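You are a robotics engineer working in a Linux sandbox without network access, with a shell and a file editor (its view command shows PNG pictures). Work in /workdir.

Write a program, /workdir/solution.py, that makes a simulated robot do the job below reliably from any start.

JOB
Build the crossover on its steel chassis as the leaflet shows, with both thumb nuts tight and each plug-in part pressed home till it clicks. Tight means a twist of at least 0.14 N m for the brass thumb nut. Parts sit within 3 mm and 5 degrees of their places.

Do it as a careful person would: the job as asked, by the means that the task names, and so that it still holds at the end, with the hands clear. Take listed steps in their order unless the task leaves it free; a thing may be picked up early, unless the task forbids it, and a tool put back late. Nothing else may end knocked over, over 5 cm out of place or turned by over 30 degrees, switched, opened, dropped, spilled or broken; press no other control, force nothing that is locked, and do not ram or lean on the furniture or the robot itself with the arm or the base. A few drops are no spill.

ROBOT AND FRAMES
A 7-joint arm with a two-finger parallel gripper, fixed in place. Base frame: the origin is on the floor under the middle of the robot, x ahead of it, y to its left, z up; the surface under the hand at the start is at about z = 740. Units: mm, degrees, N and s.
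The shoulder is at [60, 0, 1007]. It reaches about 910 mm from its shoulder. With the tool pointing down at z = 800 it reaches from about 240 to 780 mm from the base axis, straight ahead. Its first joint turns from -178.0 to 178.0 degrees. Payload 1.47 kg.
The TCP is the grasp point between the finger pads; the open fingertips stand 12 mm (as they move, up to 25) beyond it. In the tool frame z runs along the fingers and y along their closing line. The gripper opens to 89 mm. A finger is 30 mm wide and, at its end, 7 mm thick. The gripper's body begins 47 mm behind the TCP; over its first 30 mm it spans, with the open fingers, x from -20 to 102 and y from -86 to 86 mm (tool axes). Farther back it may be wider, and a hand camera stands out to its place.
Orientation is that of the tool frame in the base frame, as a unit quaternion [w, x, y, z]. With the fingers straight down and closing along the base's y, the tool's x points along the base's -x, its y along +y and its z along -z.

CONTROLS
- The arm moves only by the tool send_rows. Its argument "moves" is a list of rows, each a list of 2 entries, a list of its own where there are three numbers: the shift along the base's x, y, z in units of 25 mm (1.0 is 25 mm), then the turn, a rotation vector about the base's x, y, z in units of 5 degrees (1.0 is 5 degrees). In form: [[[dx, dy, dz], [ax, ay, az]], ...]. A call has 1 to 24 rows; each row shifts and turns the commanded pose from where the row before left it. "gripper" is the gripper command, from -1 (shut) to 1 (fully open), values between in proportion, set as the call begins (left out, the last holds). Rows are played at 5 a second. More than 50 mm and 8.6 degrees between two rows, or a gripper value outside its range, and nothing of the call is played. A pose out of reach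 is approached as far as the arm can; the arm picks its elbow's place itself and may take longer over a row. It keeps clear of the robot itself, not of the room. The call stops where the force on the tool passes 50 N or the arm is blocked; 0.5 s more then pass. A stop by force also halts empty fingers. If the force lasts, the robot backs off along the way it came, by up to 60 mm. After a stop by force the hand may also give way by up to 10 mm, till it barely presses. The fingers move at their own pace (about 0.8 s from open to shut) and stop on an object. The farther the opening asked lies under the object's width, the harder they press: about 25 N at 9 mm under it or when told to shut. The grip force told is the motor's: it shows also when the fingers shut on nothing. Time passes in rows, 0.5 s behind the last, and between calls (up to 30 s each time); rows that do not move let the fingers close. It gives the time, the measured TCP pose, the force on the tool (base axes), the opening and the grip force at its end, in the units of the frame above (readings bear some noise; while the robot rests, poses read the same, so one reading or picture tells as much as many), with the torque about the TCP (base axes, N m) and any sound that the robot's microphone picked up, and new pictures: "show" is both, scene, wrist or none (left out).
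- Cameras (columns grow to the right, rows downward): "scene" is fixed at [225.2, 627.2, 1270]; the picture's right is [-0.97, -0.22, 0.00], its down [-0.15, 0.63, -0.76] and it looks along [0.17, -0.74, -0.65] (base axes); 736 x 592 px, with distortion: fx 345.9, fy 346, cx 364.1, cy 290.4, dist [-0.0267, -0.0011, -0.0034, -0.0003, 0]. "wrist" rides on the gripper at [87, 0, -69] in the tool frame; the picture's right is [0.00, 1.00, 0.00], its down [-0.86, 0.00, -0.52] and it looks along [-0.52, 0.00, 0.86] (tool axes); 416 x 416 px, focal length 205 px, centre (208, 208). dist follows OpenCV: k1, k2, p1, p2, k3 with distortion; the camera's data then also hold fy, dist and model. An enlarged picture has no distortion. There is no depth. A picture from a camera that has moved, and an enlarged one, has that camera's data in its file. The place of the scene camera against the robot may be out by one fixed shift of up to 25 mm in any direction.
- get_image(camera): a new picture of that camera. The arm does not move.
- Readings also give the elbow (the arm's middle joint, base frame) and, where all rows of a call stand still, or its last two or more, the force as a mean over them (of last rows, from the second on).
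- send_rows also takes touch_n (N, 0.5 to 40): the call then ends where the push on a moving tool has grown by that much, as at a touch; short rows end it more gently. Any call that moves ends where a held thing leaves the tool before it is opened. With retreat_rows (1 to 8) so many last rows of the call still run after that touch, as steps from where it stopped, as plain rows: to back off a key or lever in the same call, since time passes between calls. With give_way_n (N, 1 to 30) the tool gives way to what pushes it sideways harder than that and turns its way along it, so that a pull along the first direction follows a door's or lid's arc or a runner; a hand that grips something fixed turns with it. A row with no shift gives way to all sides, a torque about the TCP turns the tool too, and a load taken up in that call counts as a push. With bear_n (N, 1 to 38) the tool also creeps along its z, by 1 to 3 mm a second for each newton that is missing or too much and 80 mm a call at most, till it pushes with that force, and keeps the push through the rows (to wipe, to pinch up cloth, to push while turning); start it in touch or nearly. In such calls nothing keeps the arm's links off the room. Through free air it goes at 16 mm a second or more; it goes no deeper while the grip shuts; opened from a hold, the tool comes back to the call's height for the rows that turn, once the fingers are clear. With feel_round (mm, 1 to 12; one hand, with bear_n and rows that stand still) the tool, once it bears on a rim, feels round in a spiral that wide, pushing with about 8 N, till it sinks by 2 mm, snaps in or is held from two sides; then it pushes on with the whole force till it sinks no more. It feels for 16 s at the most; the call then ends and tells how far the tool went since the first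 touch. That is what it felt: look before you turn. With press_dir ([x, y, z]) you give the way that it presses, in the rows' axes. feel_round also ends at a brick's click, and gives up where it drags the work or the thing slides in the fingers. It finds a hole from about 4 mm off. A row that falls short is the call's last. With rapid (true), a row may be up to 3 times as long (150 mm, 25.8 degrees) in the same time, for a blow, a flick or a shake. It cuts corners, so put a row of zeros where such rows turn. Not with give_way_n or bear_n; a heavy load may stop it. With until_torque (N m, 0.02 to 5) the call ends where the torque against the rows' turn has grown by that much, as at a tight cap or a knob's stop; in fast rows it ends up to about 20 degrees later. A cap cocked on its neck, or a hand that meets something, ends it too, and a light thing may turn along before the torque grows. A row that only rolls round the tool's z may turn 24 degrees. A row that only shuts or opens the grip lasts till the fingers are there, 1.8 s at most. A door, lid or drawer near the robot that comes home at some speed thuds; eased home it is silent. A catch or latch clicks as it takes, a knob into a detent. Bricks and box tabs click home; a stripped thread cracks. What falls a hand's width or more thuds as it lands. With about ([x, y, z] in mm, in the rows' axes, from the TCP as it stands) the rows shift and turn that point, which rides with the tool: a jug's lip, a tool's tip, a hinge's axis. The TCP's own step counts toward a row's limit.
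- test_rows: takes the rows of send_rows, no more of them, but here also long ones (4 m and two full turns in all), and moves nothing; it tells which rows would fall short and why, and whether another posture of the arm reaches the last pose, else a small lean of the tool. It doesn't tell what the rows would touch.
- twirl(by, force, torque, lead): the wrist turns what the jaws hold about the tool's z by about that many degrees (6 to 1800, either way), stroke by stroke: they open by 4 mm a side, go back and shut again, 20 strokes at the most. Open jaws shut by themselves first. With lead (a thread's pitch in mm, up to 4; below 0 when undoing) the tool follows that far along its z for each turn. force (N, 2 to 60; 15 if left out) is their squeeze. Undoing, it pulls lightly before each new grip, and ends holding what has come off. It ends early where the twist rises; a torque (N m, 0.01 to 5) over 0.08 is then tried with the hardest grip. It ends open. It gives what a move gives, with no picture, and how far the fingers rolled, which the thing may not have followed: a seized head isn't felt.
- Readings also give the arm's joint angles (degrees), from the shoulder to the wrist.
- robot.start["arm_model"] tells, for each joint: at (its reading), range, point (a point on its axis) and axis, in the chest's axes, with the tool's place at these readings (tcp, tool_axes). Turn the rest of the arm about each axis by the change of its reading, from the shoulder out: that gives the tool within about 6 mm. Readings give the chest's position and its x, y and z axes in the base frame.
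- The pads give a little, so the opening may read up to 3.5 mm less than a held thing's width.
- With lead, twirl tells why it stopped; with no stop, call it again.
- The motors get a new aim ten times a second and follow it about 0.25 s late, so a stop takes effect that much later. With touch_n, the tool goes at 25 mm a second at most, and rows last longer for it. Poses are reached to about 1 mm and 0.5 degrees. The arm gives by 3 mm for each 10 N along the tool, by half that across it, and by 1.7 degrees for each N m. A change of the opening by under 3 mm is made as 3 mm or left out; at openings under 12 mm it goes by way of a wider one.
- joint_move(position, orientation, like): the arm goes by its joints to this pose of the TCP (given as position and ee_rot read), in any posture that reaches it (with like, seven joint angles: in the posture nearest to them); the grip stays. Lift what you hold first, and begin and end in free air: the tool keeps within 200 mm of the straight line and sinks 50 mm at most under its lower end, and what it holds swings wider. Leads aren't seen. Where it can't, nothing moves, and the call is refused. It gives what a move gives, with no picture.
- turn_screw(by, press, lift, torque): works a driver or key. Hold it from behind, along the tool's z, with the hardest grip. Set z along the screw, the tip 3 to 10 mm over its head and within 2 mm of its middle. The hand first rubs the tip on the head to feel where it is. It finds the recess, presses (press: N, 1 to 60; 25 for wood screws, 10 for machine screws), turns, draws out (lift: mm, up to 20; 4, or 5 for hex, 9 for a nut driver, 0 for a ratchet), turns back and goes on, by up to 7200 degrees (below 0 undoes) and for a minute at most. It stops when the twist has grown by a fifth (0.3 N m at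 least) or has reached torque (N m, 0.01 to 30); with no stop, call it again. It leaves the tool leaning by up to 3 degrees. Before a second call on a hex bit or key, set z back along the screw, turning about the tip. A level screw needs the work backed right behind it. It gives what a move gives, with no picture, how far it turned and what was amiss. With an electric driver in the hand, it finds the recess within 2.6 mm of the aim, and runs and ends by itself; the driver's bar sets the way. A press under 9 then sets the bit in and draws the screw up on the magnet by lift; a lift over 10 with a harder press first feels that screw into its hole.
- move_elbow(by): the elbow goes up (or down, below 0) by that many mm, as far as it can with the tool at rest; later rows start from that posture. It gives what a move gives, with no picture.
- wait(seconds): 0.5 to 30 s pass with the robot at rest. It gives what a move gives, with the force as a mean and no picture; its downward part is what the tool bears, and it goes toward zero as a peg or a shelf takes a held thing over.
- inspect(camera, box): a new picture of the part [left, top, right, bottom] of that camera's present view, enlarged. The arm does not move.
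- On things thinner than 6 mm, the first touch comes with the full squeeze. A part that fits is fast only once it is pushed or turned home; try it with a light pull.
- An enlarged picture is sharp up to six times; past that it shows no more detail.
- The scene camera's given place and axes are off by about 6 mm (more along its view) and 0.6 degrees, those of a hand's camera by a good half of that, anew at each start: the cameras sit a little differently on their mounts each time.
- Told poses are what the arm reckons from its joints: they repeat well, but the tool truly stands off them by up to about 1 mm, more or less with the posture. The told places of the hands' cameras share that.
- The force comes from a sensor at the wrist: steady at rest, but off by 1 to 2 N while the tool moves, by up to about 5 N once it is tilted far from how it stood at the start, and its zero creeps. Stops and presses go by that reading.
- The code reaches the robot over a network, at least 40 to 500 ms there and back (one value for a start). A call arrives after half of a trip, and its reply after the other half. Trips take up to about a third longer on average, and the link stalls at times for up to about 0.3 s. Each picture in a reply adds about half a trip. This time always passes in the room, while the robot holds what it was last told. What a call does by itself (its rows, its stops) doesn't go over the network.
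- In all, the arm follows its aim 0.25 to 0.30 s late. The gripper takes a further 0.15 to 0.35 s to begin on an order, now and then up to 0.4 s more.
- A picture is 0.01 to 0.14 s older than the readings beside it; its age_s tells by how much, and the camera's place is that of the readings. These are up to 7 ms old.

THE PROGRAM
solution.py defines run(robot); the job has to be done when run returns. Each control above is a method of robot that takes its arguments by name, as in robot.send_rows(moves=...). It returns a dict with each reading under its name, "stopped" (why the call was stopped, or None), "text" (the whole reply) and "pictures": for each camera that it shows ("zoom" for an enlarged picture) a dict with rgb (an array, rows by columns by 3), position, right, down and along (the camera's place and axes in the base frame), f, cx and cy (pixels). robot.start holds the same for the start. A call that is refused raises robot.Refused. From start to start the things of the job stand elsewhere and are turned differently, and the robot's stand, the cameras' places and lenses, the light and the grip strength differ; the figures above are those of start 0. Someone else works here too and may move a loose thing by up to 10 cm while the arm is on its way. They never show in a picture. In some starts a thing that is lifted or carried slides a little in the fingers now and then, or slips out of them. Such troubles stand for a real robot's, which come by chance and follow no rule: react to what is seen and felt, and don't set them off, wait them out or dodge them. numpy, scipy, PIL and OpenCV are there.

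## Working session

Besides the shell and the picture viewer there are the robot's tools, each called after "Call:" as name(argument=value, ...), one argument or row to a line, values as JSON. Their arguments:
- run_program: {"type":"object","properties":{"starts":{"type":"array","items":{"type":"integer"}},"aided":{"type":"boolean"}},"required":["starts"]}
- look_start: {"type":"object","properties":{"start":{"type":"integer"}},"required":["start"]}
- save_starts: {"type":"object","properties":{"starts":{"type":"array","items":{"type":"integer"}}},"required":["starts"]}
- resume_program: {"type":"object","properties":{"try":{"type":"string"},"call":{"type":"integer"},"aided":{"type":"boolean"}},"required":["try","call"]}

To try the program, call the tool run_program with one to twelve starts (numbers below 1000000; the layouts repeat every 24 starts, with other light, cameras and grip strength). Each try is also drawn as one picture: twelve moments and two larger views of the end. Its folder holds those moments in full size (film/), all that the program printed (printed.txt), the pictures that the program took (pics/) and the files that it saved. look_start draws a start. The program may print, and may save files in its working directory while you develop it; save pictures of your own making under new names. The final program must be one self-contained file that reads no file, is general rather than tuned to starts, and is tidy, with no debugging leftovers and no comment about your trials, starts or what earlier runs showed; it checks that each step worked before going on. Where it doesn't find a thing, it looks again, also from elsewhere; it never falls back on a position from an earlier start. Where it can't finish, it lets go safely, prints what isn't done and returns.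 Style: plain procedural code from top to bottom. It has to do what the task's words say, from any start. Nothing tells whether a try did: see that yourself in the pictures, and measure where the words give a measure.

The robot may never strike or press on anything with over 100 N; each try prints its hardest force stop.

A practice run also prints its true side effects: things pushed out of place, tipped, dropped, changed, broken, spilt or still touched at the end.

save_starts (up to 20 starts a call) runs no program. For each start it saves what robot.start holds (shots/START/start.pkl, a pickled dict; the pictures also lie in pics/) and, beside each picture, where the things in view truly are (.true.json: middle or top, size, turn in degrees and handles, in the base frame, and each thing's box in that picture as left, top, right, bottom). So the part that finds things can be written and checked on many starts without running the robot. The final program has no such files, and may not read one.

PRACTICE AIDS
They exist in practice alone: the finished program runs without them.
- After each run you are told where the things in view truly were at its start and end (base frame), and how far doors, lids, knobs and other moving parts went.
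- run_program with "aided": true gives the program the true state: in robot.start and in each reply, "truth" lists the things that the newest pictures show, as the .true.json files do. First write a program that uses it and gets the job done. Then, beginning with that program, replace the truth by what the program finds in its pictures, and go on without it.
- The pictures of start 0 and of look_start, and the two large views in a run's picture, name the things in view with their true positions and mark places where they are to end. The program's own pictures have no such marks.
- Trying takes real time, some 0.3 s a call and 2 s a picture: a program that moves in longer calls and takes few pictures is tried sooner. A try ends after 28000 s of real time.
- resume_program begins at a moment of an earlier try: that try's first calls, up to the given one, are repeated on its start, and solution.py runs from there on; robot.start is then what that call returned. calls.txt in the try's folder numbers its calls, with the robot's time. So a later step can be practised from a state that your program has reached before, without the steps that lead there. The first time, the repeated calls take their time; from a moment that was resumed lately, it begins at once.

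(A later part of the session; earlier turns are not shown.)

```bash
cd /workdir; cat src/f_look.py src/g_plan.py
```

```text
# ---------------------------------------------------------------- looking

STATIONS = ([(545 + 45 * (abs(y) < 300), y, 25) for y in range(-270, 451, 180)]
            + [(460, y, 5) for y in range(540, -361, -180)])      # x, y and tilt of the hand


def station(x, y, tilt, height=270):
    """A pose to look from, drawn in towards the robot as far as the arm needs."""
    poses = [tool_pose((x * share, y * share, world.table + height), 0, tilt) for share in np.arange(1, 0.7, -0.03)]
    return next((T for T in poses if posture(raised(T)) is not None), poses[-1])


def calibrate_camera():
    """Finds how the camera sits on its mount, from the outlines of the open fingers against the bench."""
    lines = [((-11, 44.6, 11), (11, 44.6, 11)), ((-15, 44.6, 7), (-15, 44.6, -22)),
             ((14.8, 47.6, 10.7), (14.8, 50.6, 10.7)), ((14.8, 52, 9), (14.8, 52, -4))]
    fingers = model([line_edge(*np.multiply(line, (1, side, 1)), X, X, 0.7) for line in lines for side in (-1, 1)], [])
    views, slack = [], (5, 5, 5, 0.03, 0.03, 0.03)
    for x, y, tilt in STATIONS[2::-1]:
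        travel(station(x, y, tilt), OPEN)
        for side in (-1, 1):
            views.append(snap_at(apply(arm.T, (0, 45 * side, 0)), 42))
            views[-1].T, views[-1].masked = CAMERA, views[-1].masked * 0
    guesses = itertools.product((-8, -4, 0, 4, 8), (-6, -3, 0, 3, 6), (-8, -4, 0, 4, 8))
    rough = sorted((fit(fingers, pose(guess), views[:4], (3, 2, 1), slack) for guess in guesses), key=lambda f: -f[1])
    T, support = max((fit(fingers, T, views, (1.5, 1, 0.7, 0.7, 0.5), slack) for T, _ in rough[:8]), key=lambda f: f[1])
    note('calib', support, T[:3, 3])
    if support < 0.45:
        raise Setback('the fingers cannot be made out in the pictures')
    arm.mount = inverse(T @ CAMERA) @ CAMERA


def tour(stations):
    views = []
    for place in stations:
        travel(station(*place), OPEN)
        views.append(snap((88, 0, 328, 240)))
    return views


def toned(views):
    for view in views:
        set_tones(view)
    return views


def missing():
    """How many parts of each kind have not been found."""
    counts = {kind: count - sum(t.kind == kind for t in world.things) for kind, count in NEEDED.items()}
    return {kind: count for kind, count in counts.items() if count}


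def gather(views, left_out):
    """Adds the missing parts that some views show to what is known; a doubtful find has to stand a close look."""
    for part in find_parts(missing(), views, left_out):
        if part.kind in missing() and stands_free(part, world.things):
            try:
                if part.score > CLEAR or (look_closely(part) and stands_free(part, world.things)):
                    world.things.append(part)
            except Setback:
                rise()


def survey():
    """Looks over the whole bench and finds all that is in view."""
    views = tour(STATIONS)
    world.wood, world.things = wood_colour(views), []
    layers = [from_above(view, world.table + 10) for view in toned(views)]
    for kind in ('board', 'chassis', *MATS):
        world.things.append(find_plate(kind, views, layers, world.things))
    world.board, world.chassis = world.things[:2]
    world.chassis.fitted = True
    map_clutter(layers)
    gather(views, footprints([world.board], -4))


def look_round(point, reach):
    """Looks for the missing parts within reach of a point."""
    x = np.clip(point[0] - 40, 430, 560)
    views = toned(tour([(x, np.clip(point[1], -330, 480) + side * 70, np.clip((point[0] - 480) / 10, 0, 25)) for side in (-1, 1)]))
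    gather(views, np.linalg.norm(CELLS - point[:2], axis=2) > reach)


def look_everywhere():
    """Looks for the missing parts all over the bench, each time from other places and with less doubt."""
    aside, height = (90, 0, 45)[world.searches % 3], (270, 220)[world.searches % 2]
    views = toned(tour([(x + 10, y - aside, tilt + 5, height) for x, y, tilt in [(560, 600, 20), *STATIONS]]))
    gather(views, footprints([world.board] * (not world.board.fitted), -4))
    world.searches += 1


def look_at(point, sides, half_size, height=150):
    """A picture of a point from above, with the camera off to whichever of the sides is easiest."""
    choices, now = [], roll_of(arm.aim)
    for side, roll, tilt in itertools.product(sides, (now, *range(-140, 141, 20)), (0, 15, 30, 45)):
        eye = point + side + height * Z
        T = tool_pose(eye, bearing(eye) + roll, tilt) @ pose(-CAMERA[:3, 3])
        u, v, depth = apply(inverse(T @ CAMERA), point)
        if max(abs(u), -v) < depth - half_size and v < 0.12 * depth:
            high = raised(T)
            cost = abs(roll - now) + 0.3 * abs(roll) + 2 * tilt + 3 * (high - T)[2, 3] + 0.2 * np.linalg.norm((T - arm.aim)[:3, 3])
            choices.append((cost, high))
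    for _, T in sorted(choices, key=lambda choice: choice[0]):
        if posture(T) is not None:
            travel(T, OPEN)
            return toned([snap_at(point, half_size)])[0]
    raise Setback('there is no place to look from')


def look_twice(point, sides, half_size, height=150):
    first = look_at(point, sides, half_size, height)
    others = [side for side in compass(55, 12) if np.linalg.norm((point + side - first.T[:3, 3])[:2]) > 100]
    return [first, look_at(point, others or compass(55), half_size, height)]


def facing(part, view, normal):
    """How squarely a view sees the face of a part that has this normal."""
    return float(unit(apply(inverse(part.T), view.T[:3, 3]) - normal * part.shape.size / 2) @ normal)


def face_colours(part, view, points):
    return np.log(sample(view.rgb, project(view, apply(part.T, points))) + 12.0)


def top_evidence(part, view):
    """Above 0 where a view shows that a part's z points to its top, below 0 where to its bottom.
    The print on a box sits nearer its top; a can's top bears a disc, and the plug's two screws."""
    length, width, height = part.shape.size
    if part.kind in PRINTED:
        side = max(Y, -Y, key=lambda normal: facing(part, view, normal))
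        rows = np.linspace(-height / 2 + 2, height / 2 - 2, 24)
        grid = [[(x, side[1] * width / 2, z) for x in np.arange(-length / 2 + 3, length / 2 - 3, 0.4)] for z in rows]
        ink = np.linalg.norm(np.diff(face_colours(part, view, grid), axis=1), axis=2).mean(1)
        plain = np.percentile(ink, 20) + 1e-3
        ink = np.maximum(ink - 1.3 * plain, 0)
        return np.clip(ink @ rows / (ink.sum() + 3 * plain) / 1.5, -1, 1) * np.clip(4 * facing(part, view, side) - 0.8, 0, 1)
    end, ring = max(Z, -Z, key=lambda normal: facing(part, view, normal)), np.array(compass(1, 12))
    if part.shape.is_round:
        marks, plain = ring * 0.17 * length, ring * 0.39 * length
    else:
        marks, plain = np.r_[ring - 5.5 * X, ring + 5.5 * X], np.r_[ring - 5 * Y, ring + 5 * Y, ring]
    marks, plain = (np.median(face_colours(part, view, points + end * height / 2)[:, 0], 0) for points in (marks, plain))
    marked = np.clip((np.linalg.norm(marks - plain) - 0.28) / 0.14, -1, 1)
    return end[2] * marked * np.clip(5 * facing(part, view, end) - 1.2, 0, 1)


def telling_sides(part):
    """From where to look at a part so as to tell its top from its bottom."""
    normal = part.T[:3, 1 if part.kind in PRINTED else 2]
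    if part.kind not in SOCKETS or part.sure or abs(normal[2]) > 0.7:
        return compass(65)
    return [turn(Z, by) @ unit(normal * (1, 1, 0)) * 100 for by in (-20, 0, 20, 160, 180, 200)]


def find_top(part, views):
    """Turns a part's pose so that its z points to its top; a spacer or coil may go either way up."""
    evidence = part.T[2, 2] if part.kind != 'nut' else 1
    if part.kind in SOCKETS:
        evidence = sum(top_evidence(part, view) for view in views) + part.sure * part.T[2, 2] * (abs(part.T[2, 2]) > 0.9)
        for _ in range(2):
            if abs(evidence) < 0.7:
                part.sure = False
                sides = [side for side in telling_sides(part) if np.linalg.norm((part.T[:3, 3] + side - views[-1].T[:3, 3])[:2]) > 60]
                views = views + [look_at(part.T[:3, 3], sides, 50, 135)]
                evidence += top_evidence(part, views[-1])
    if evidence < 0:
        part.T = part.T @ pose(R=turn(X, 180))


def rested(part):
    """A part's pose, set exactly on the bench or mat where it lies flat or nearly so."""
    up = part.T[2, :3]
    face = squarest(part.shape, up)
    T = part.T @ pose(R=swing(face, up)) if angle(face, up) < 4 else part.T
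    gaps = np.array(floors_near(T[:3, 3])) - underside(placed(T, part.shape.solids))
    gap = gaps[np.abs(gaps).argmin()]
    return shifted(T, Z * gap * (abs(gap) < 3.2))


def look_closely(part):
    """Measures a loose part, and those next to it, from close by. Gives the views, or None if it is not there."""
    point = part.T[:3, 3]
    views = look_twice(point, telling_sides(part), 62)
    seen = recognise(part.kind, views, point, 13.5, 1.0)
    note('examine', part.kind, seen.score, seen.T[:3, 3], seen.T[:3, 2], seen.support, shown=[(v, seen.shape, seen.T) for v in views])
    enough = (0.35 if part.kind == 'spacer' else 0.27) - 0.02 * min(world.searches, 4)
    if seen.support < enough or seen.score < 0.3 * seen.support or not stands_free(seen, [t for t in world.things if t.fitted]):
        return None
    part.T, part.score = rested(seen), seen.score
    for other in [t for t in loose(*NEEDED) if t is not part and np.linalg.norm(t.T[:3, 3] - point) < 55]:
        seen = recognise(other.kind, views, other.T[:3, 3], 13.5, 1.0)
        if seen.score > 0.3 and stands_free(seen, [t for t in world.things if t.fitted or t is part]):
            other.T, other.score = rested(seen), seen.score
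    return views


def examine(part):
    views = look_closely(part)
    if not views:
        lose(part)
        raise Setback(f'the {part.kind} is not where it was')
    find_top(part, views)


def base():
    """The uppermost plate of what has been built."""
    return world.board if world.board.fitted else world.chassis


def place_plate(plate, T):
    """Takes a new pose of the chassis or the board; what has been built moves as one, and stays level."""
    if plate.fitted:
        T = pose((*T[:2, 3], plate.T[2, 3]), turn(Z, heading(T[:3, 0])))
    change = T @ inverse(plate.T)
    for t in world.things:
        if t is plate or (t.fitted and plate.fitted):
            t.T = change @ t.T


def sight(plate):
    """Measures the chassis or the board from two sides; if it isn't there, the whole bench is searched for it."""
    slack = (9, 9, 0.5, 0.05, 0.05, 9) if plate.fitted else (9, 9, 5, 5, 5, 9)
    for afresh in (False, True):
        if afresh:
            views = toned(tour(STATIONS))
            known = [world.board] if plate is world.chassis else []
            place_plate(plate, find_plate(plate.kind, views, [from_above(view, world.table + 10) for view in views], known).T)
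        views, fits = look_twice(plate.T[:3, 3], compass(60), 135, 210), []
        for shift, by in itertools.product([0 * X, *compass(11, 6)], (0, 6, -6)):
            for flip in (0, 180):
                guess = plate.T @ pose(shift, turn(Z, by + flip))
                fits.append(fit(plate.shape, guess, views, (7, 5, 4, 3, 2, 1.4, 1, 0.8, 0.8), slack, solids_but(plate)))
            if max(support for _, support in fits) > 0.48:
                break
        T, plate.score = polish(plate.shape, max(fits, key=lambda f: f[1])[0], views, slack, solids_but(plate))
        note('sight', plate.kind, plate.score, len(fits), T[:3, 3], (T - plate.T)[:3, 3], heading(T[:3, 0]), T[:3, 2], shown=[(v, plate.shape, T) for v in views])
        if plate.score > 0.27:
            return place_plate(plate, T)
    raise Setback(f'the {plate.kind} is not to be seen')


def measure(part):
    sight(part) if part is world.board else examine(part)

# ---------------------------------------------------------------- choosing grips and places

TILTS = (-33, -25, -17, -9, 0, 10, 20, 30, 45, 62)      # of the hand; above 0 the camera goes up
APPROACH = pose((0, 0, -45))


def closings(part):
    """The directions in which the fingers may close on a part, with its width and the points that the pads meet."""
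    S, half, is_round = part.shape.solids[part.shape.grip]
    up = part.T[2, :3]
    ways = [turn(Z, heading(np.cross(Z, up)) + a) @ X for a in range(0, 360, 15)] if is_round else [X, -X, Y, -Y]
    for way in (w for w in ways + [Z, -Z] if abs(w @ up) < 0.45):
        span = (half - 0.5) * (1 - np.abs(way) if not is_round else (0.6, 0.6, 0) if way[2] else Z)
        points = np.array(list(itertools.product(*(np.linspace(-s, s, 9 if s else 1) for s in span))))
        yield way, extent(2 * half, is_round, way), points


def extent(size, is_round, way):
    return size[2 * (abs(way[2]) > 0.9)] if is_round else np.abs(way) @ size


def outcomes(part, held, lean):
    """How a part that sits turned as held in the hand can be set down; at the tilt lean it would stand
    as it does. Gives for each way the handlings still to come, the tilt, and how far the part has to topple."""
    shape = part.shape
    for face in wrap(lean + np.array([0, 90, -90] if part.kind != 'board' else [0])):
        up, tilt = turn(Y, -face) @ -Z @ held, np.clip(face, TILTS[0], TILTS[-1])
        tipping = np.degrees(np.arctan2(extent(shape.size, shape.is_round, np.cross(up, held[1])), extent(shape.size, shape.is_round, up)))
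        if abs(face - tilt) < 0.6 * tipping:
            yield 2 - round(up[2]) + 0.3 * (tipping < 26), tilt, abs(face - tilt)


def ways_to_take(part, spare):
    """All the grips on a part, each with a cost by its bite and by the work that it leaves.
    A grip that takes the part straight to its seat keeps the fingertips spare mm above the part's underside.
    At the edge of the arm's reach the fingers may come in askew, and turn the part as they close."""
    shape, plans = part.shape, []
    S = shape.solids[shape.grip][0]
    middle, floor = apply(part.T, S[:3, 3]), underside(placed(part.T, shape.solids))
    aside, deep = (a.ravel() for a in np.meshgrid(np.arange(-16, 17, 4), np.arange(-20, 21, 1.0)))
    outwards, skews = turn(Z, bearing(middle)) @ X, (0, 7, 13, 19) if radius(middle) > 690 else (0,)
    for (way, width, points), skew in itertools.product(closings(part), skews):
        radial = part.T[:3, :3] @ way @ outwards
        if skew and (abs(radial) < 0.5 or (shape.is_round and not way[2] and abs(part.T[2, 2]) < 0.7)):
            continue
        turned = turn(np.cross(part.T[:3, :3] @ way, Z), skew * np.sign(radial)) @ part.T[:3, :3]
        y = turned @ way
        z = unit(y[2] * y - Z)
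        up = turned[:, 2] if not way[2] else -z if shape.is_round else max([*turned.T, *-turned.T], key=lambda axis: axis[2])
        square = np.degrees(np.arctan2(-up @ np.cross(y, z), -up @ z))
        level = angle(turned[:, 2], Z) < 7 and not skew and (shape.is_round or abs(way[1]) > 0.9)
        for tilt in [square] * bool(level) + list(TILTS):
            R = np.c_[np.cross(y, z), y, z] @ turn(Y, tilt)
            q = points @ turned.T @ R
            depths = np.minimum(deep[:, None] - q[:, 2], 15 - np.abs(aside[:, None] - q[:, 0]))
            bite, covered = depths.max(1), depths > 0.5
            lever = np.linalg.norm(covered @ q, axis=1) / np.maximum(covered.sum(1), 1)
            over = middle[2] + R[2, 0] * aside + R[2, 2] * deep - 15 * abs(R[2, 0]) - (width / 2 + 12) * abs(R[2, 1]) - floor
            cost = 10 / np.clip(bite, 1, 9) + 2 * (1 - covered.mean(1)) + 0.08 * lever + 0.025 * abs(tilt) + 0.6 * skew
            for steps, lean, topple in [(0, 0, 0)] if tilt is square else outcomes(part, R.T @ turned, tilt - square):
                down = tool_pose((0, 0, 0), 0, lean)[:3, :3]
                under = underside(placed(pose(R=down @ R.T @ turned) @ inverse(S), shape.solids))
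                left = down[2, 0] * aside + down[2, 2] * deep - 15 * abs(down[2, 0]) - under
                total = cost + 12 * steps + 0.12 * topple + np.abs(aside) * (0.03 if steps else 0.5) + np.maximum(2.5 - left, 0)
                good = (bite >= 2.5) & (over > 1.2) & (left > (1.2 if steps else spare)) & (deep - q[:, 2].min() < 33)
                for i in np.flatnonzero(good & ((aside == 0) | (steps > 0) | (part.kind != 'nut'))):
                    T = pose(middle + R @ (aside[i], 0, deep[i] - fingertip(width)), R)
                    plans.append(SimpleNamespace(cost=total[i], T=T, width=width, play=0.4 * skew, direct=not steps, lean=lean))
    return sorted(plans, key=lambda plan: plan.cost)


def nearby(point, reach, *left_out):
    return [solid for solid in solids_but(*left_out) if distance([solid], point[None])[0] < reach]


def reachable(T):
    return all(posture(at) is not None for at in (T, raised(T)))


def failures_at(T):
    return sum(np.allclose(T, other, atol=12) and angle(T[:3, 0], other[:3, 0]) < 25 for other in world.failed_poses)


def choose_grip(part, seat):
    """The best way to take a part: straight to its seat if that can be done, else to a better place. None if there is no way."""
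    solids, best, usable = nearby(part.T[:3, 3], 170), None, {}
    for plan in ways_to_take(part, seat.spare if seat else 99):
        if best and plan.cost > best.cost:
            break
        key = (plan.direct, *plan.T[:3, :3].round(2).ravel())
        if key not in usable:
            usable[key] = reachable(plan.T) and (not plan.direct or at_seat(part, inverse(plan.T) @ part.T, plan.width, seat) is not None)
        for gap in (10, 6) if usable[key] else ():
            opening = plan.width + plan.play + gap
            room = clearance(plan.T @ pose(Z * (fingertip(plan.width) - fingertip(opening))), opening, solids)
            if room > 0.8 and clearance(plan.T @ APPROACH, opening, solids) > 2:
                cost = plan.cost + 2 * max(2.5 - room, 0) + (gap < 10) + intrusion(plan.T, opening) + 5 * failures_at(plan.T)
                cost += 0.01 * abs(roll_of(plan.T))
                if (not best or cost < best.cost) and reachable(plan.T) and reachable(plan.T @ APPROACH):
                    best = SimpleNamespace(**{**vars(plan), 'cost': cost, 'opening': opening})
                if room > 2.5:
                    break
    return best


def at_seat(part, hold, width, seat):
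    """How to turn a part on its seat so that the hand has room there, or None."""
    spins = (0,) if part.kind == 'board' else range(0, 360, 15 if part.shape.is_round else 180)
    solids, choices = nearby(apply(seat.plate.T, seat.place), 170, part), []
    for spin in spins:
        T = seat.plate.T @ pose(seat.place, turn(Z, spin)) @ inverse(hold)
        room = clearance(T, width + 8, solids)
        if room > 0.5:
            outside = np.linalg.norm((T @ CAMERA - seat.plate.T)[:2, 3]) * (part.kind != 'nut')
            choices.append((2 * max(4 - room, 0) + 0.02 * abs(roll_of(T)) + 0.02 * outside, spin, T))
    return next((spin for _, spin, T in sorted(choices, key=lambda choice: choice[0]) if reachable(T)), None)


def shadow(T, shape):
    """Points all over the patch of bench that a thing covers."""
    hull = cv2.convexHull(np.float32(apply(T, shape.edges[:, 0])[:, :2]), clockwise=False)[:, 0]
    hull = cv2.approxPolyDP(hull, 1.0, True)[:, 0]
    rim = np.concatenate([np.linspace(a, b, 2 + int(np.linalg.norm(b - a) / 10)) for a, b in zip(hull, np.roll(hull, 1, 0))])
    grid = itertools.product(*map(np.arange, hull.min(0) + 5, hull.max(0), (12, 12)))
    return np.array([*rim, *(point for point in grid if cv2.pointPolygonTest(hull, tuple(map(float, point)), False) > 0)])


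def free_place(lean):
    """A pose of the hand, tilted by lean, that sets the held part down on bare bench with room all round.
    The board keeps off the place that it came from; it may lap a little over a mat or the bench's near edge."""
    part, choices, beyond = arm.held, [], world.clutter > 0
    if part is world.board:
        taken = beyond & np.roll(beyond, -15, 0) | footprints([t for t in world.things if t.kind not in MATS], 0)
    else:
        taken = beyond | footprints([t for t in world.things + world.kept_free if t is not part], 0)
    room, off_mats = room_round(taken), room_round(footprints([t for t in world.things if t.kind in MATS], 0))
    places = cell_points(world.table)[::6, ::6][np.minimum(room, off_mats)[::6, ::6] > 15]
    places = places[(radius(places) > 310) & (radius(places) < 660)]
    bearings = np.array([bearing(place) for place in places])
    for yaw in range(0, 360, 15):
        T = tool_pose((0, 0, 0), yaw, lean)
        T = shifted(T, -(T @ arm.hold)[:3, 3] * (1, 1, 0) - Z * underside(placed(T @ arm.hold, part.shape.solids)))
        covered, top = places[:, None, :2] + shadow(T @ arm.hold, part.shape), (T @ arm.hold)[:3, 2]
        free, lap = on_map(room, covered).min(1), np.maximum(5 - on_map(off_mats, covered).min(1), 0)
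        cost = (200 / np.maximum(free + 5, 1) - 5 * np.minimum(free, 0) + 0.25 * lap + 0.01 * np.abs(radius(places) - 480)
                + 0.003 * np.linalg.norm(places - arm.T[:3, 3], axis=1) + 0.005 * np.abs(wrap(yaw - bearings))
                + 0.05 * np.maximum(np.abs(wrap(heading(top) - bearings)) - 70, 0) * (abs(top[2]) < 0.5))
        choices += [(cost[i], shifted(T, places[i])) for i in np.argsort(cost)[:150]]
    best = (np.inf, None)
    for cost, T in sorted(choices, key=lambda choice: choice[0]):
        if cost > best[0]:
            break
        cost += 0.2 * intrusion(T, arm.width) + 3 * sum(angle(T[:3, 0], other[:3, 0]) < 25 for other in world.failed_poses)
        if cost < best[0] and reachable(T) and clearance(T, arm.width + 14, nearby(T[:3, 3], 320, part)) > 0.3:
            best = (cost, T)
    if best[1] is None:
        raise Setback(f'there is no room to set the {part.kind} down')
    return best[1]
```

```bash
cd /workdir; cat src/h_act.py
```

```text
# ---------------------------------------------------------------- handling

WIDE = (48, 0, 368, 320)      # the part of the wrist camera's picture that shows the work round the fingers


def still(rows):
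    return [[[0, 0, 0], [0, 0, 0]]] * rows


def settle(goal):
    """Goes to a nearby pose as exactly as the motors allow."""
    move(goal, goal, pace=12)
    for _ in range(3):
        if np.linalg.norm((arm.T - goal)[:2, 3]) > 0.35:
            move(goal)


def squared(part, hold):
    """A part's pose in the hand once the pads have centred it and laid its sides against them."""
    S = part.shape.solids[part.shape.grip][0]
    middle = apply(hold, S[:3, 3]) * (1, 0, 1)
    return pose(middle, swing(hold[:3, :3] @ squarest(part.shape, hold[1, :3]), Y) @ hold[:3, :3]) @ inverse(S)


def pick(part, plan):
    """Takes a part as planned, after a last look from just above it."""
    world.failed_poses.append(plan.T)
    travel(plan.T @ APPROACH, plan.opening)
    view = snap_at(part.T[:3, 3], 20 + 0.45 * part.shape.size.max())
    T, support = fit(part.shape, part.T, [view], (3, 2, 1.5, 1, 0.7, 0.7), (3, 3, 0.05, 0.05, 0.05, 3), solids_but(part))
    note('hover', part.kind, support, (T - part.T)[:3, 3], shown=[(view, part.shape, T)])
    if support < 0.25:
        raise Setback(f'the {part.kind} is no longer there')
    goal, part.T = T @ inverse(part.T) @ plan.T, T
    stopped = follow([goal @ pose(-40 * Z), goal], pace=4, touch_n=4)
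    if np.linalg.norm((arm.T - goal)[:3, 3]) > 2.5:
        move(arm.aim @ APPROACH, pace=12)
        raise Setback(f'the fingers met something at the {part.kind}: {stopped}')
    at = arm.T
    grip(0)
    note('grip', part.kind, arm.width - plan.width, (at - goal)[:3, 3])
    if not -4 < arm.width - plan.width < 2 + plan.play:
        grip(plan.opening)
        move(arm.aim @ APPROACH, pace=12)
        raise Setback(f'the fingers did not close on the {part.kind} as they should')
    arm.held, arm.hold, arm.gripped, arm.lean = part, squared(part, inverse(at) @ part.T), arm.width, plan.lean
    world.failed_poses.pop()
    move(shifted(arm.aim, 15 * Z), pace=8)


def let_go(gap):
    arm.held.T, arm.held = arm.T @ arm.hold, None
    grip(min(arm.gripped + gap, OPEN))
    rise()


def put_down():
    """Sets the held part on the bare bench, where it settles on the face that is nearest to down."""
    part, goal = arm.held, free_place(arm.lean)
    world.failed_poses.append(goal)
    travel(shifted(goal, 10 * Z))
    follow([shifted(goal, 0.3 * Z)], pace=2.5, touch_n=3)
    world.failed_poses.pop()
    check_held()
    note('put', part.kind, (arm.T @ arm.hold)[:3, 3], height_over(goal))
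    let_go(14)
    face = squarest(part.shape, part.T[2, :3])
    part.T = part.T @ pose(R=swing(face, part.T[2, :3]))
    part.T = shifted(part.T, Z * (world.table - underside(placed(part.T, part.shape.solids))))
    part.sure = face[2] > 0.9 and part.kind in SOCKETS


def check_held():
    if arm.width < arm.gripped - 4:
        raise Setback(f'the {arm.held.kind} has slipped out')


def snap_held():
    return snap(WIDE) if arm.held is world.board else snap_at((arm.T @ arm.hold)[:3, 3] - 12 * Z, 42)


def measure_hold(views):
    """Finds how the held part sits between the pads now; it may have slid or swung, but that needs clear signs."""
    part, own, fits = arm.held, [SimpleNamespace(**{**vars(view), 'T': CAMERA @ arm.mount}) for view in views], []
    for x, z, by in itertools.product((0, 3, -3), (0, 3, 6, -3), (0, 7, -7)):
        guess = nudged(arm.hold, np.array([x, 0, z, 0, np.radians(by), 0]))
        T, support = fit(part.shape, guess, own, (2, 1.5, 1, 0.7, 0.5, 0.5), (1, 0.2, 1, 0.1, 2, 0.1), finger_solids(arm.width))
        step = difference(arm.hold, T)
        slide = np.linalg.norm(step[:3]) + 25 * np.linalg.norm(step[3:])
        fits.append((support - min(0.04 * slide, 0.08 + 0.01 * slide), support, T))
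    _, support, hold = max(fits, key=lambda f: f[0])
    note('hold', part.kind, support, (hold - arm.hold)[:3, 3], np.degrees(rotvec(hold[:3, :3] @ arm.hold[:3, :3].T)), shown=[(own[-1], part.shape, hold)])
    if support < 0.3 or angle(hold[:3, 2], arm.hold[:3, 2]) > 4:
        raise Setback(f'the {part.kind} sits askew in the fingers')
    arm.hold = hold


def line_up(seat):
    """Brings the held part just over its seat by what the camera shows of both. Gives the hand's pose when it is home."""
    part, plate = arm.held, base()
    spin = at_seat(part, arm.hold, arm.width, seat)
    if spin is None:
        raise Setback(f'there is no room at the seat of the {part.kind}')
    home = pose(seat.place, turn(Z, spin))
    travel(shifted(seat.plate.T @ home @ inverse(arm.hold), Z * (seat.entry + 26)))
    views = [snap_held()]
    move(shifted(arm.aim, -12 * Z), pace=5, touch_n=8)
    check_held()
    views.append(snap_held())
    measure_hold(views)
    part.T = arm.T @ arm.hold
    if part is not world.board:
        views[0] = snap(WIDE)
        T, support = polish(plate.shape, plate.T, views, (4, 4, 0.3, 0.05, 0.05, 2), solids_but(plate))
        note('plate', plate.kind, support, (T @ inverse(plate.T) @ seat.plate.T @ home - seat.plate.T @ home)[:3, 3], shown=[(v, plate.shape, T) for v in views])
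        if support < 0.3:
            raise Setback(f'the {plate.kind} is not where it was')
        place_plate(plate, T)
    goal = seat.plate.T @ home @ inverse(arm.hold)
    settle(shifted(goal, Z * (seat.entry + 3)))
    return goal


def height_over(goal):
    return (arm.T - goal)[2, 3]


def lower(goal, beyond=0.0):
    """Goes straight down until the held part touches, or a little beyond its home."""
    follow([shifted(arm.aim, -Z * (height_over(goal) + beyond))], pace=2, touch_n=3)
    note('down', height_over(goal), (arm.T - goal)[:2, 3], arm.force)
    check_held()


def feel_in(force):
    """Presses down, feeling round for the way in. Tells whether something snapped."""
    control('send_rows', moves=still(6), bear_n=force, feel_round=3, press_dir=[0, 0, -1])
    snapped = 'snap' in arm.text.partition('heard')[2].split('\n')[0] or 'click' in arm.text
    if arm.force[2] > 4:
        move(shifted(arm.aim, Z * 0.3 * (arm.force[2] - 2)))
    return snapped


def sits_home(part, higher=0):
    """Whether the pictures show a part where it has been put, or straight over that and no higher than given."""
    for afresh in range(part is world.board, 2):
        point = part.T[:3, 3]
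        size = 20 + 0.5 * part.shape.size.max()
        views = look_twice(point, compass(60), size, 110 + 0.45 * part.shape.size.max()) if afresh else [snap_at(point, size)]
        slack = (1, 1, 2, 2, 2, 2) if afresh else (0.3, 0.3, 2, 0.5, 0.5, 1)
        fits = [fit(part.shape, shifted(part.T, Z * up), views, (3, 2, 1.5, 1, 0.7, 0.7), slack, solids_but(part)) for up in (0, 4, 8)]
        T, support = max(fits, key=lambda f: f[1])
        note('home', part.kind, support, (T - part.T)[:3, 3], angle(T[:3, 2], Z), shown=[(v, part.shape, T) for v in views])
        off = (T - part.T)[:3, 3] - Z * np.clip((T - part.T)[2, 3], 0, higher)
        if support > 0.3 and np.linalg.norm(off) < 2.5 and angle(T[:3, 2], Z) < (1.2 if part is world.board else 4):
            return True
    return False


def slip_on(seat):
    """Lowers a spacer, a coil or the board over its pin or studs."""
    part, goal = arm.held, line_up(seat)
    for _ in range(4):
        lower(goal, 1.5)
        if height_over(goal) < 3:
            let_go(8)
            part.T = goal @ arm.hold
            rise(OPEN)
            if sits_home(part):
                return
            raise Setback(f'the {part.kind} does not lie flat on its seat')
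        feel_in(8)
        note('felt', height_over(goal), (arm.T - goal)[:2, 3], arm.force)
    raise Setback(f'the {part.kind} does not go on')


def plug_in(seat):
    """Presses a part into its socket until it clicks."""
    part = arm.held
    for force in (26, 30, 34):
        goal = line_up(seat)
        lower(goal)
        snapped = 'snap' in arm.text or feel_in(force)
        note('pressed', snapped, height_over(goal), (arm.T - goal)[:2, 3], arm.force)
        if snapped:
            let_go(8)
            part.T = goal @ arm.hold
            rise(OPEN)
            sits_home(part)
            return
    raise Setback(f'the {part.kind} does not click home')


def over_nut(nut, height):
    """The hand upright round a nut that stands height over its home, with the fingertips level with its head's lower edge."""
    return pose(nut.T[:3, 3] + Z * (fingertip(nut.shape.size[0]) - 3.3 + height), swing(arm.T[:3, 2], -Z) @ arm.T[:3, :3])


def unscrew(nut):
    for _ in range(4):
        control('twirl', by=-1080, lead=-PITCH)
        if arm.width < arm.gripped + 3:
            arm.held, arm.hold = nut, inverse(over_nut(nut, 0)) @ nut.T
            return


def screw_on(seat):
    """Runs a nut down its stud until the torque has twice in a row reached its mark; one that binds early is taken off again."""
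    nut, goal = arm.held, line_up(seat)
    lower(goal)
    if height_over(goal) > THREAD + 0.6:
        feel_in(4)
        note('felt', height_over(goal), (arm.T - goal)[:2, 3], arm.force)
    nut.T, arm.held, height, tight = goal @ arm.hold, None, THREAD, 0
    for by in [300] + [720] * 9:
        reply = control('twirl', by=by, lead=PITCH, torque=TIGHT)
        height = max(height - PITCH * reply['fingers rolled'] / 360, 0)
        tight = tight + 1 if 'torque asked' in (reply['stopped'] or '') else 0
        note('twirl', height, (arm.T - over_nut(nut, height))[:3, 3], arm.force, reply['fingers rolled'])
        if arm.width < arm.gripped - 4:
            rise(OPEN)
            if not sits_home(nut, THREAD + 1):
                break
            travel(pose(over_nut(nut, height)[:3, 3], goal[:3, :3]), arm.gripped + 10)
        elif tight < 2:
            move(over_nut(nut, height), pace=8)
        else:
            rise(OPEN)
            if sits_home(nut) or height < 1:
                return
            travel(pose(over_nut(nut, height)[:3, 3], goal[:3, :3]), arm.gripped + 10)
            unscrew(nut)
            raise Setback('the nut binds on its stud')
    lose(nut)
    raise Setback('the nut does not run down its stud')


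def shortfall(T):
    """How far the chassis at T stands too far off for the hand to work on it from straight above."""
    return max(radius(apply(T, [(x, y, 0) for x, y in PINS])).max() - 700, 0)


def pulls(T):
    """The ways to pull the chassis at T by a stud's collar, each with its outcome; the other stud follows a little."""
    studs = apply(T, [(x, y, 0) for x, y, _ in STUDS.values()])
    for (near, far), by, length in itertools.product((studs, studs[::-1]), range(-60, 61, 20), (14, 28, 42)):
        pull = turn(Z, bearing(T[:3, 3]) + by) @ -X * length
        yield near, pull, pose(near + pull, swing(far - near, far - near - 0.8 * pull)) @ pose(-near) @ T


def in_the_way(T):
    """The loose parts that the chassis would touch at T."""
    parts = loose(*NEEDED)
    gaps = distance([(T, world.chassis.shape.size / 2 + 50 * Z, False)], np.array([t.T[:3, 3] for t in parts]).reshape(-1, 3))
    return [t for t, gap in zip(parts, gaps) if gap < 8 + t.shape.size.max() / 2]


def plan_drag():
    """The first of a row of pulls that brings the chassis near enough and keeps it clear of other things;
    also where the chassis will end. Loose parts count for less, as they can be set aside."""
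    room = room_round((world.clutter > 0) | footprints([t for t in world.things if t.kind in (*MATS, 'board')], 0))
    rim = frame_edge(0, 0, 0, *world.chassis.shape.size[:2], gap=5)[:, 0]

    def effort(T):
        return 10 + 0.15 * max(14 - on_map(room, apply(T, rim)).min(), 0) ** 2 + 15 * len(in_the_way(T))

    routes = []
    for stud, pull, T in pulls(world.chassis.T):
        grips = (tool_pose(stud + Z * (fingertip(18) + 4), heading(-pull), tilt) for tilt in (0, 10, 20, 30))
        at = next((G for G in grips if reachable(G) and clearance(G, 34, solids_but(world.chassis)) > 1), None)
        if at is not None:
            routes.append((effort(T), T, (at, pull, T)))
    if not routes:
        raise Setback('the chassis is out of reach')
    for depth in range(7):
        routes = sorted(routes, key=lambda route: route[0] + (1 + depth) * shortfall(route[1]) + 0.2 * radius(route[1][:3, 3]))[:12]
        if depth == 6 or not shortfall(routes[0][1]):
            return *routes[0][2], routes[0][1]
        routes = [(cost + effort(then), then, first) for cost, T, first in routes for _, _, then in pulls(T)]


def drag(at, pull, T):
    travel(at, 34)
    grip(0)
    follow([shifted(arm.aim, pull)], pace=5, touch_n=25)
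    note('drag', pull, arm.width, arm.force, (arm.T - at)[:3, 3])
    grip(34)
    place_plate(world.chassis, T)
    sight(world.chassis)
```

```bash
cd /workdir; cat src/i_job.py; cat dev/log.py dev/lib.py dev/sheet.py dev/ed.py build.sh
```

```text
# ---------------------------------------------------------------- the job

def seats():
    """The steps of the leaflet. A seat has its place on a plate, the height at which its part first
    meets it, and the height that the fingertips must leave free at the part's foot."""
    def seat(kind, plate, place, entry, spare, fix):
        return SimpleNamespace(kind=kind, plate=plate, place=np.array(place, float), entry=entry, spare=spare, fix=fix)

    deck, steps = SPACER + BOARD, []
    steps += [seat('spacer', world.chassis, (x, y, SPACER / 2), PIN, 2, slip_on) for x, y in PINS]
    steps.append(seat('board', world.chassis, (0, 0, deck), STUDS['large coil'][2] - SPACER, 8, slip_on))
    for kind, (x, y, top) in STUDS.items():
        steps.append(seat(kind, world.chassis, (x, y, deck + MODELS[kind].size[2] / 2), top - deck, 6, slip_on))
    for kind, (x, y, top) in STUDS.items():
        foot = deck + MODELS[kind].size[2]
        steps.append(seat('nut', world.chassis, (x, y, foot + MODELS['nut'].size[2] / 2), top - foot, 3.5, screw_on))
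    steps += [seat(kind, world.board, (x, y, MODELS[kind].size[2] / 2), SOCKET, SOCKET + 3.5, plug_in) for kind, (x, y) in SOCKETS.items()]
    return steps


def set_aside(part):
    """Moves a loose thing to a free place; under the board more parts may come to light."""
    measure(part)
    was, plan = part.T[:3, 3], choose_grip(part, None)
    if not plan:
        raise Setback(f'the {part.kind} cannot be gripped where it lies')
    pick(part, plan)
    put_down()
    if part is world.board:
        world.uncovered = True
        world.things = [t for t in world.things if t.kind != 'spacer' or t.fitted or t.tries < 2]
        if missing():
            look_round(was, 190)


def draw_chassis_near():
    """Brings the chassis to where the hand can work on all of it from straight above."""
    sight(world.chassis)
    for _ in range(16):
        world.kept_free = []
        if not shortfall(world.chassis.T):
            return
        at, pull, then, at_last = plan_drag()
        world.kept_free = [thing('chassis', then), thing('chassis', at_last)]
        for part in in_the_way(then):
            if np.linalg.norm((part.T - then)[:2, 3]) < np.linalg.norm((part.T - world.chassis.T)[:2, 3]) and choose_grip(part, None):
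                set_aside(part)
        drag(at, pull, then)
    raise Setback('the chassis does not come nearer')


def find_loose(seat):
    """A part for a seat. If none is known that can be had, it is looked for under the board and all over the bench."""
    if seat.kind == 'spacer' and not world.uncovered and all(t.tries > 1 for t in loose('spacer')):
        set_aside(world.board)
    if not loose(seat.kind):
        look_everywhere()
    if not loose(seat.kind):
        world.uncovered = world.searches % 3 > 0
        raise Setback(f'no {seat.kind} is to be seen')
    place = apply(seat.plate.T, seat.place)
    part = max(loose(seat.kind), key=lambda t: t.score - 0.15 * t.tries + (np.linalg.norm(t.T[:3, 3] - place) < 8))
    part.tries += 1
    if part.kind in NEEDED and part.tries > 4:
        lose(part)
        raise Setback(f'that may not be the {part.kind}')
    return part


def make_room(part):
    """Moves away the nearest loose thing beside a part that cannot be gripped."""
    gaps = [(distance(placed(t.T, t.shape.solids), part.T[None, :3, 3])[0], t) for t in loose('board', *NEEDED) if t is not part]
    for gap, other in sorted(gaps, key=lambda pair: pair[0]):
        if gap < 80 and choose_grip(other, None):
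            return set_aside(other)
    raise Setback(f'the {part.kind} cannot be gripped where it lies')


def mount(seat):
    """Fetches a part, sets it upright on the bench if it has to be, and fixes it on its seat."""
    if not world.board.fitted and shortfall(world.chassis.T) > 15:
        draw_chassis_near()
    part = find_loose(seat)
    for _ in range(5):
        if part is world.board:
            sight(world.chassis)
        measure(part)
        plan = choose_grip(part, seat)
        if not plan:
            make_room(part)
            continue
        note('plan', part.kind, part.T[:3, 2], plan.cost, plan.direct, plan.lean, roll_of(plan.T), angle(plan.T[:3, 2], -Z))
        pick(part, plan)
        if plan.direct:
            seat.fix(seat)
            part.fitted, world.searches, world.failed_poses = True, 0, []
            return
        put_down()
    raise Setback(f'the {part.kind} cannot be set upright')


def recover():
    """After a setback: frees the hand, and looks for what has been moved or dropped."""
    if arm.held:
        grip(0)
        if arm.width > arm.gripped - 4:
            put_down()
            sight(base())
        else:
            part, arm.held = arm.held, None
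            part.T = shifted(arm.T @ arm.hold, Z * (world.table + 10 - (arm.T @ arm.hold)[2, 3]))
            if part is not world.board:
                lose(part)
    while world.lost:
        look_round(world.lost.pop(), 260)


def persist(step, *arguments):
    """Does a step, trying again after each setback. Tells whether it was done."""
    for _ in range(10):
        try:
            recover()
            step(*arguments)
            return True
        except Setback as setback:
            note('SETBACK', setback)
            print(f'Setback: {setback}.')
    return False


def get_ready():
    swing_to(station(*STATIONS[2]))
    calibrate_camera()
    survey()
    note('found', [(t.kind, t.score) for t in world.things], missing())


def stand_clear():
    """Lifts the hand away; a part for which no place was found is first lowered until it rests on something."""
    if not persist(rise, OPEN) and arm.held:
        follow([shifted(arm.aim, Z * (world.table - underside(placed(arm.aim @ arm.hold, arm.held.shape.solids))))], pace=5, touch_n=3)
        follow([arm.aim], width=arm.gripped + 14)
    follow([shifted(raised(arm.aim), 80 * Z)], pace=20)


def run(robot):
    wake(robot)
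    undone = ['everything']
    if persist(get_ready) and persist(draw_chassis_near):
        steps = seats()
        while steps and persist(mount, steps[0]):
            steps.pop(0)
        undone = [seat.kind for seat in steps]
    stand_clear()
    print('Not done: ' + ', '.join(undone) if undone else 'The crossover is built.')

# ---- dev logging
import pickle, time, traceback
TRACE=open('trace.txt','w'); NOW=[0.0,0,0]; VIEWS=[]
def fmt(a):
    if isinstance(a,np.ndarray): return '['+' '.join(fmt(x) for x in a)+']'
    if isinstance(a,(float,np.floating)): return ('%.2f' if abs(a)<3 else '%.1f')%a
    if isinstance(a,(list,tuple)): return '('+' '.join(fmt(x) for x in a)+')'
    return str(a)
def note(*a,shown=()):
    if a[0]=="SETBACK": NOW[0]+=1
    names=[]
    for view,shape,T in shown:
        im=cv2.resize(np.uint8(view.rgb),None,fx=1.5,fy=1.5,interpolation=cv2.INTER_CUBIC)
        for p in outline(shape,T,view)[1]: cv2.circle(im,tuple(int(round(x)) for x in ((p+0.5)*1.5-0.5)*16),14,(255,0,255),-1,cv2.LINE_AA,4)
        NOW[2]+=1; names.append(NOW[2]); cv2.imwrite(f'n{NOW[2]}.jpg',im[...,::-1],[1,80])
    TRACE.write(f'* {NOW[1]} '+' '.join(fmt(x) for x in a)+(f' pic{names}' if names else '')+'\n'); TRACE.flush()
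STD=('time','position','ee_rot','contact_force','wrist_torque','grip_width','grasp_force','joint angles','elbow','chest','joints allow')
class Spy:
    def __init__(s,r): s.r=r; s.start=r.start; s.Refused=r.Refused; s.truth={}
    def __getattr__(s,name):
        def call(**k):
            r=getattr(s.r,name)(**k); NOW[1]+=1
            if name=='inspect':
                VIEWS.append(dict(n=NOW[1],pic={**r['pictures']['zoom'],'rgb':cv2.imencode('.jpg',r['pictures']['zoom']['rgb'],[1,95])[1]},T=arm.T,width=arm.width,held=arm.held and arm.held.kind,hold=arm.hold,truth=r.get('truth'),things=[(t.kind,t.T,t.fitted) for t in world.things]))
                return r
            extra=[l for l in r['text'].split('\n') if not l.startswith(STD)]
            o={a:(len(b) if a=='moves' else round(b,2) if isinstance(b,float) else b) for a,b in k.items() if a not in('position','orientation','like')}
            TRACE.write(f"{NOW[1]} {r['time']} {name} {o} p{r['position']} f{r['contact_force']} m{r['wrist_torque']} w{r['grip_width']} j{[round(j) for j in r['joint angles']]} {extra or ''}\n"); TRACE.flush()
            return r
        return call
_run=run
def run(robot):
    try: _run(Spy(robot))
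    except Exception: note('CRASH',traceback.format_exc()); print(traceback.format_exc()[-400:])
    note('cpu',time.process_time())
    pickle.dump(dict(views=VIEWS,mount=arm.mount,offset=arm.offset,wood=getattr(world,'wood',None),clutter=np.float16(world.clutter)),open('log.pkl','wb'))
import glob,pickle,sys,time
exec(''.join(open(f).read() for f in sorted(glob.glob('/workdir/src/[a-z]*.py'))))
np.set_printoptions(suppress=True,linewidth=200,precision=2)
def note(*a,**k): pass
def save(f,im): cv2.imwrite(f,np.ascontiguousarray(np.uint8(np.clip(im,0,255))[...,::-1]))
def draw(view,items,k=1.5,others=()):
    im=cv2.resize(np.uint8(view.rgb),None,fx=k,fy=k,interpolation=cv2.INTER_CUBIC)
    for shape,T in items:
        for p in outline(shape,T,view,others)[1]: cv2.circle(im,tuple(int(round(x)) for x in ((p+0.5)*k-0.5)*16),14,(255,0,255),-1,cv2.LINE_AA,4)
    return im
def sheet(ims,cols,size=None):
    ims=[cv2.resize(np.uint8(i),(size,size),interpolation=cv2.INTER_AREA) if size else i for i in ims]
    while len(ims)%cols: ims.append(ims[0]*0)
    save('/tmp/m.png',np.vstack([np.hstack(ims[i:i+cols]) for i in range(0,len(ims),cols)]))
class Run:
    def __init__(s,name):
        s.L=pickle.load(open(f'/workdir/runs/{name}/log.pkl','rb')); s.E={e['n']:e for e in s.L['views']}; s.start=int(name.split('start')[1].split('_')[0])
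        s.notes=[l.split() for l in open(f'/workdir/runs/{name}/trace.txt') if l.startswith('*')]
    def view(s,n):
        e=s.E[n]; v=as_view({**e['pic'],'rgb':cv2.imdecode(e['pic']['rgb'],1)},s.L['offset'],s.L['mount'])
        v.tool,v.width=v.told@inverse(CAMERA),e['width']; mask_hand(v); world.wood=s.L['wood']; set_tones(v); return v
    def state(s,n):
        wake(SimpleNamespace(start=pickle.load(open(f'/workdir/shots/{s.start%20}/start.pkl','rb')))); e=s.E[n]
        world.things=[thing(k,T) for k,T,f in e['things']]
        for t,x in zip(world.things,e['things']): t.fitted=x[2]
        world.board,world.chassis=world.things[:2]; world.clutter=np.float32(s.L['clutter']); world.failed_poses=[]; world.wood=s.L['wood']
        arm.T=arm.aim=e['T']; arm.mount=s.L['mount']; arm.width=e['width']
    def thing(s,n,kind): return [T for k,T,f in s.E[n]['things'] if k==kind]
def bundle(build,p,cases,reaches=(1.5,1,1,.7,.7,.5,.5),prior=1.0):
    """cases: [T,views,slack,others]; refines the dict p."""
    keys=list(p); p0=np.array([p[k] for k in keys],float); x=p0.copy(); gone=[np.zeros(6) for _ in cases]
    for reach in reaches:
        shape=build(**dict(zip(keys,x))); pert=[build(**dict(zip(keys,x+1e-4*np.eye(len(x))[j]))) for j in range(len(x))]
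        m=len(x); H=np.zeros((m+6*len(cases),)*2); g=np.zeros(len(H)); sup=[]
        for i,(T,views,slack,others) in enumerate(cases):
            a=m+6*i; st=0.5/np.r_[slack[:3],np.radians(slack[3:])]**2; H[a:a+6,a:a+6]+=np.diag(st); g[a:a+6]-=st*gone[i]
            for v in views:
                P,W,s,w=edge_equations(shape,T,v,reach,others)
                if not len(P): continue
                J=np.zeros((len(P),len(H))); J[:,a:a+6]=np.c_[W,np.cross(P-T[:3,3],W)]
                for j,sh in enumerate(pert):
                    Q=outline(sh,T,v,others)[0]
                    if len(Q)==len(P): J[:,j]=((Q-P)*W).sum(1)/1e-4
                H+=(J.T*w)@J; g+=J.T@(w*s); sup.append(w.mean())
        H[:m,:m]+=np.eye(m)*0.5/prior**2; g[:m]-=0.5/prior**2*(x-p0)
        d=np.linalg.solve(H,g); x+=d[:m]
        for i,c in enumerate(cases): c[0]=nudged(c[0],d[m+6*i:m+6*i+6]); gone[i]+=d[m+6*i:m+6*i+6]
    sd=np.sqrt(np.diag(np.linalg.inv(H))[:m])*0.25
    print(' '.join(f'{k}={a:.2f}({b:.2f})' for k,a,b in zip(keys,x,sd)),'support %.2f'%np.mean(sup)); return dict(zip(keys,x))
import sys,cv2,numpy as np
d=sys.argv[1]; cols=int(sys.argv[2]); size=int(sys.argv[3]); ims=[]
for n in sys.argv[4:]:
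    dd=d
    if ':' in n: dd,n=n.split(':'); dd=d.split('_')[0]+'_start'+dd
    im=cv2.resize(cv2.imread(f'/workdir/runs/{dd}/n{n}.jpg'),(size,size),interpolation=cv2.INTER_AREA); cv2.putText(im,n,(4,20),0,0.7,(0,255,255),2); ims.append(im)
while len(ims)%cols: ims.append(ims[0]*0)
cv2.imwrite('/tmp/m.png',np.vstack([np.hstack(ims[i:i+cols]) for i in range(0,len(ims),cols)]))
import re
class F:
    def __init__(s,p): s.p='/workdir/src/'+p; s.t=open(s.p).read()
    def __enter__(s): return s
    def __exit__(s,*a):
        if a[0] is None: open(s.p,'w').write(s.t.rstrip()+'\n')
    def fn(s,name,new):
        m=re.search(r'^def '+name+r'\(.*?(?=^[^\s]|\Z)',s.t,re.S|re.M)
        m=re.search(r'^def '+name+r'\(.*?\n(?=\n*(?:^[^\s]|\Z))',s.t,re.S|re.M); assert m,name
        s.t=s.t[:m.start()]+(new.strip('\n')+'\n' if new.strip() else '')+(s.t[m.end():] if new.strip() else s.t[m.end():].lstrip('\n'))
    def rep(s,a,b):
        assert s.t.count(a)==1,(s.t.count(a),a); s.t=s.t.replace(a,b)
#!/bin/sh
cd /workdir; cat src/[a-z]*.py dev/log.py $1 > solution.py
```

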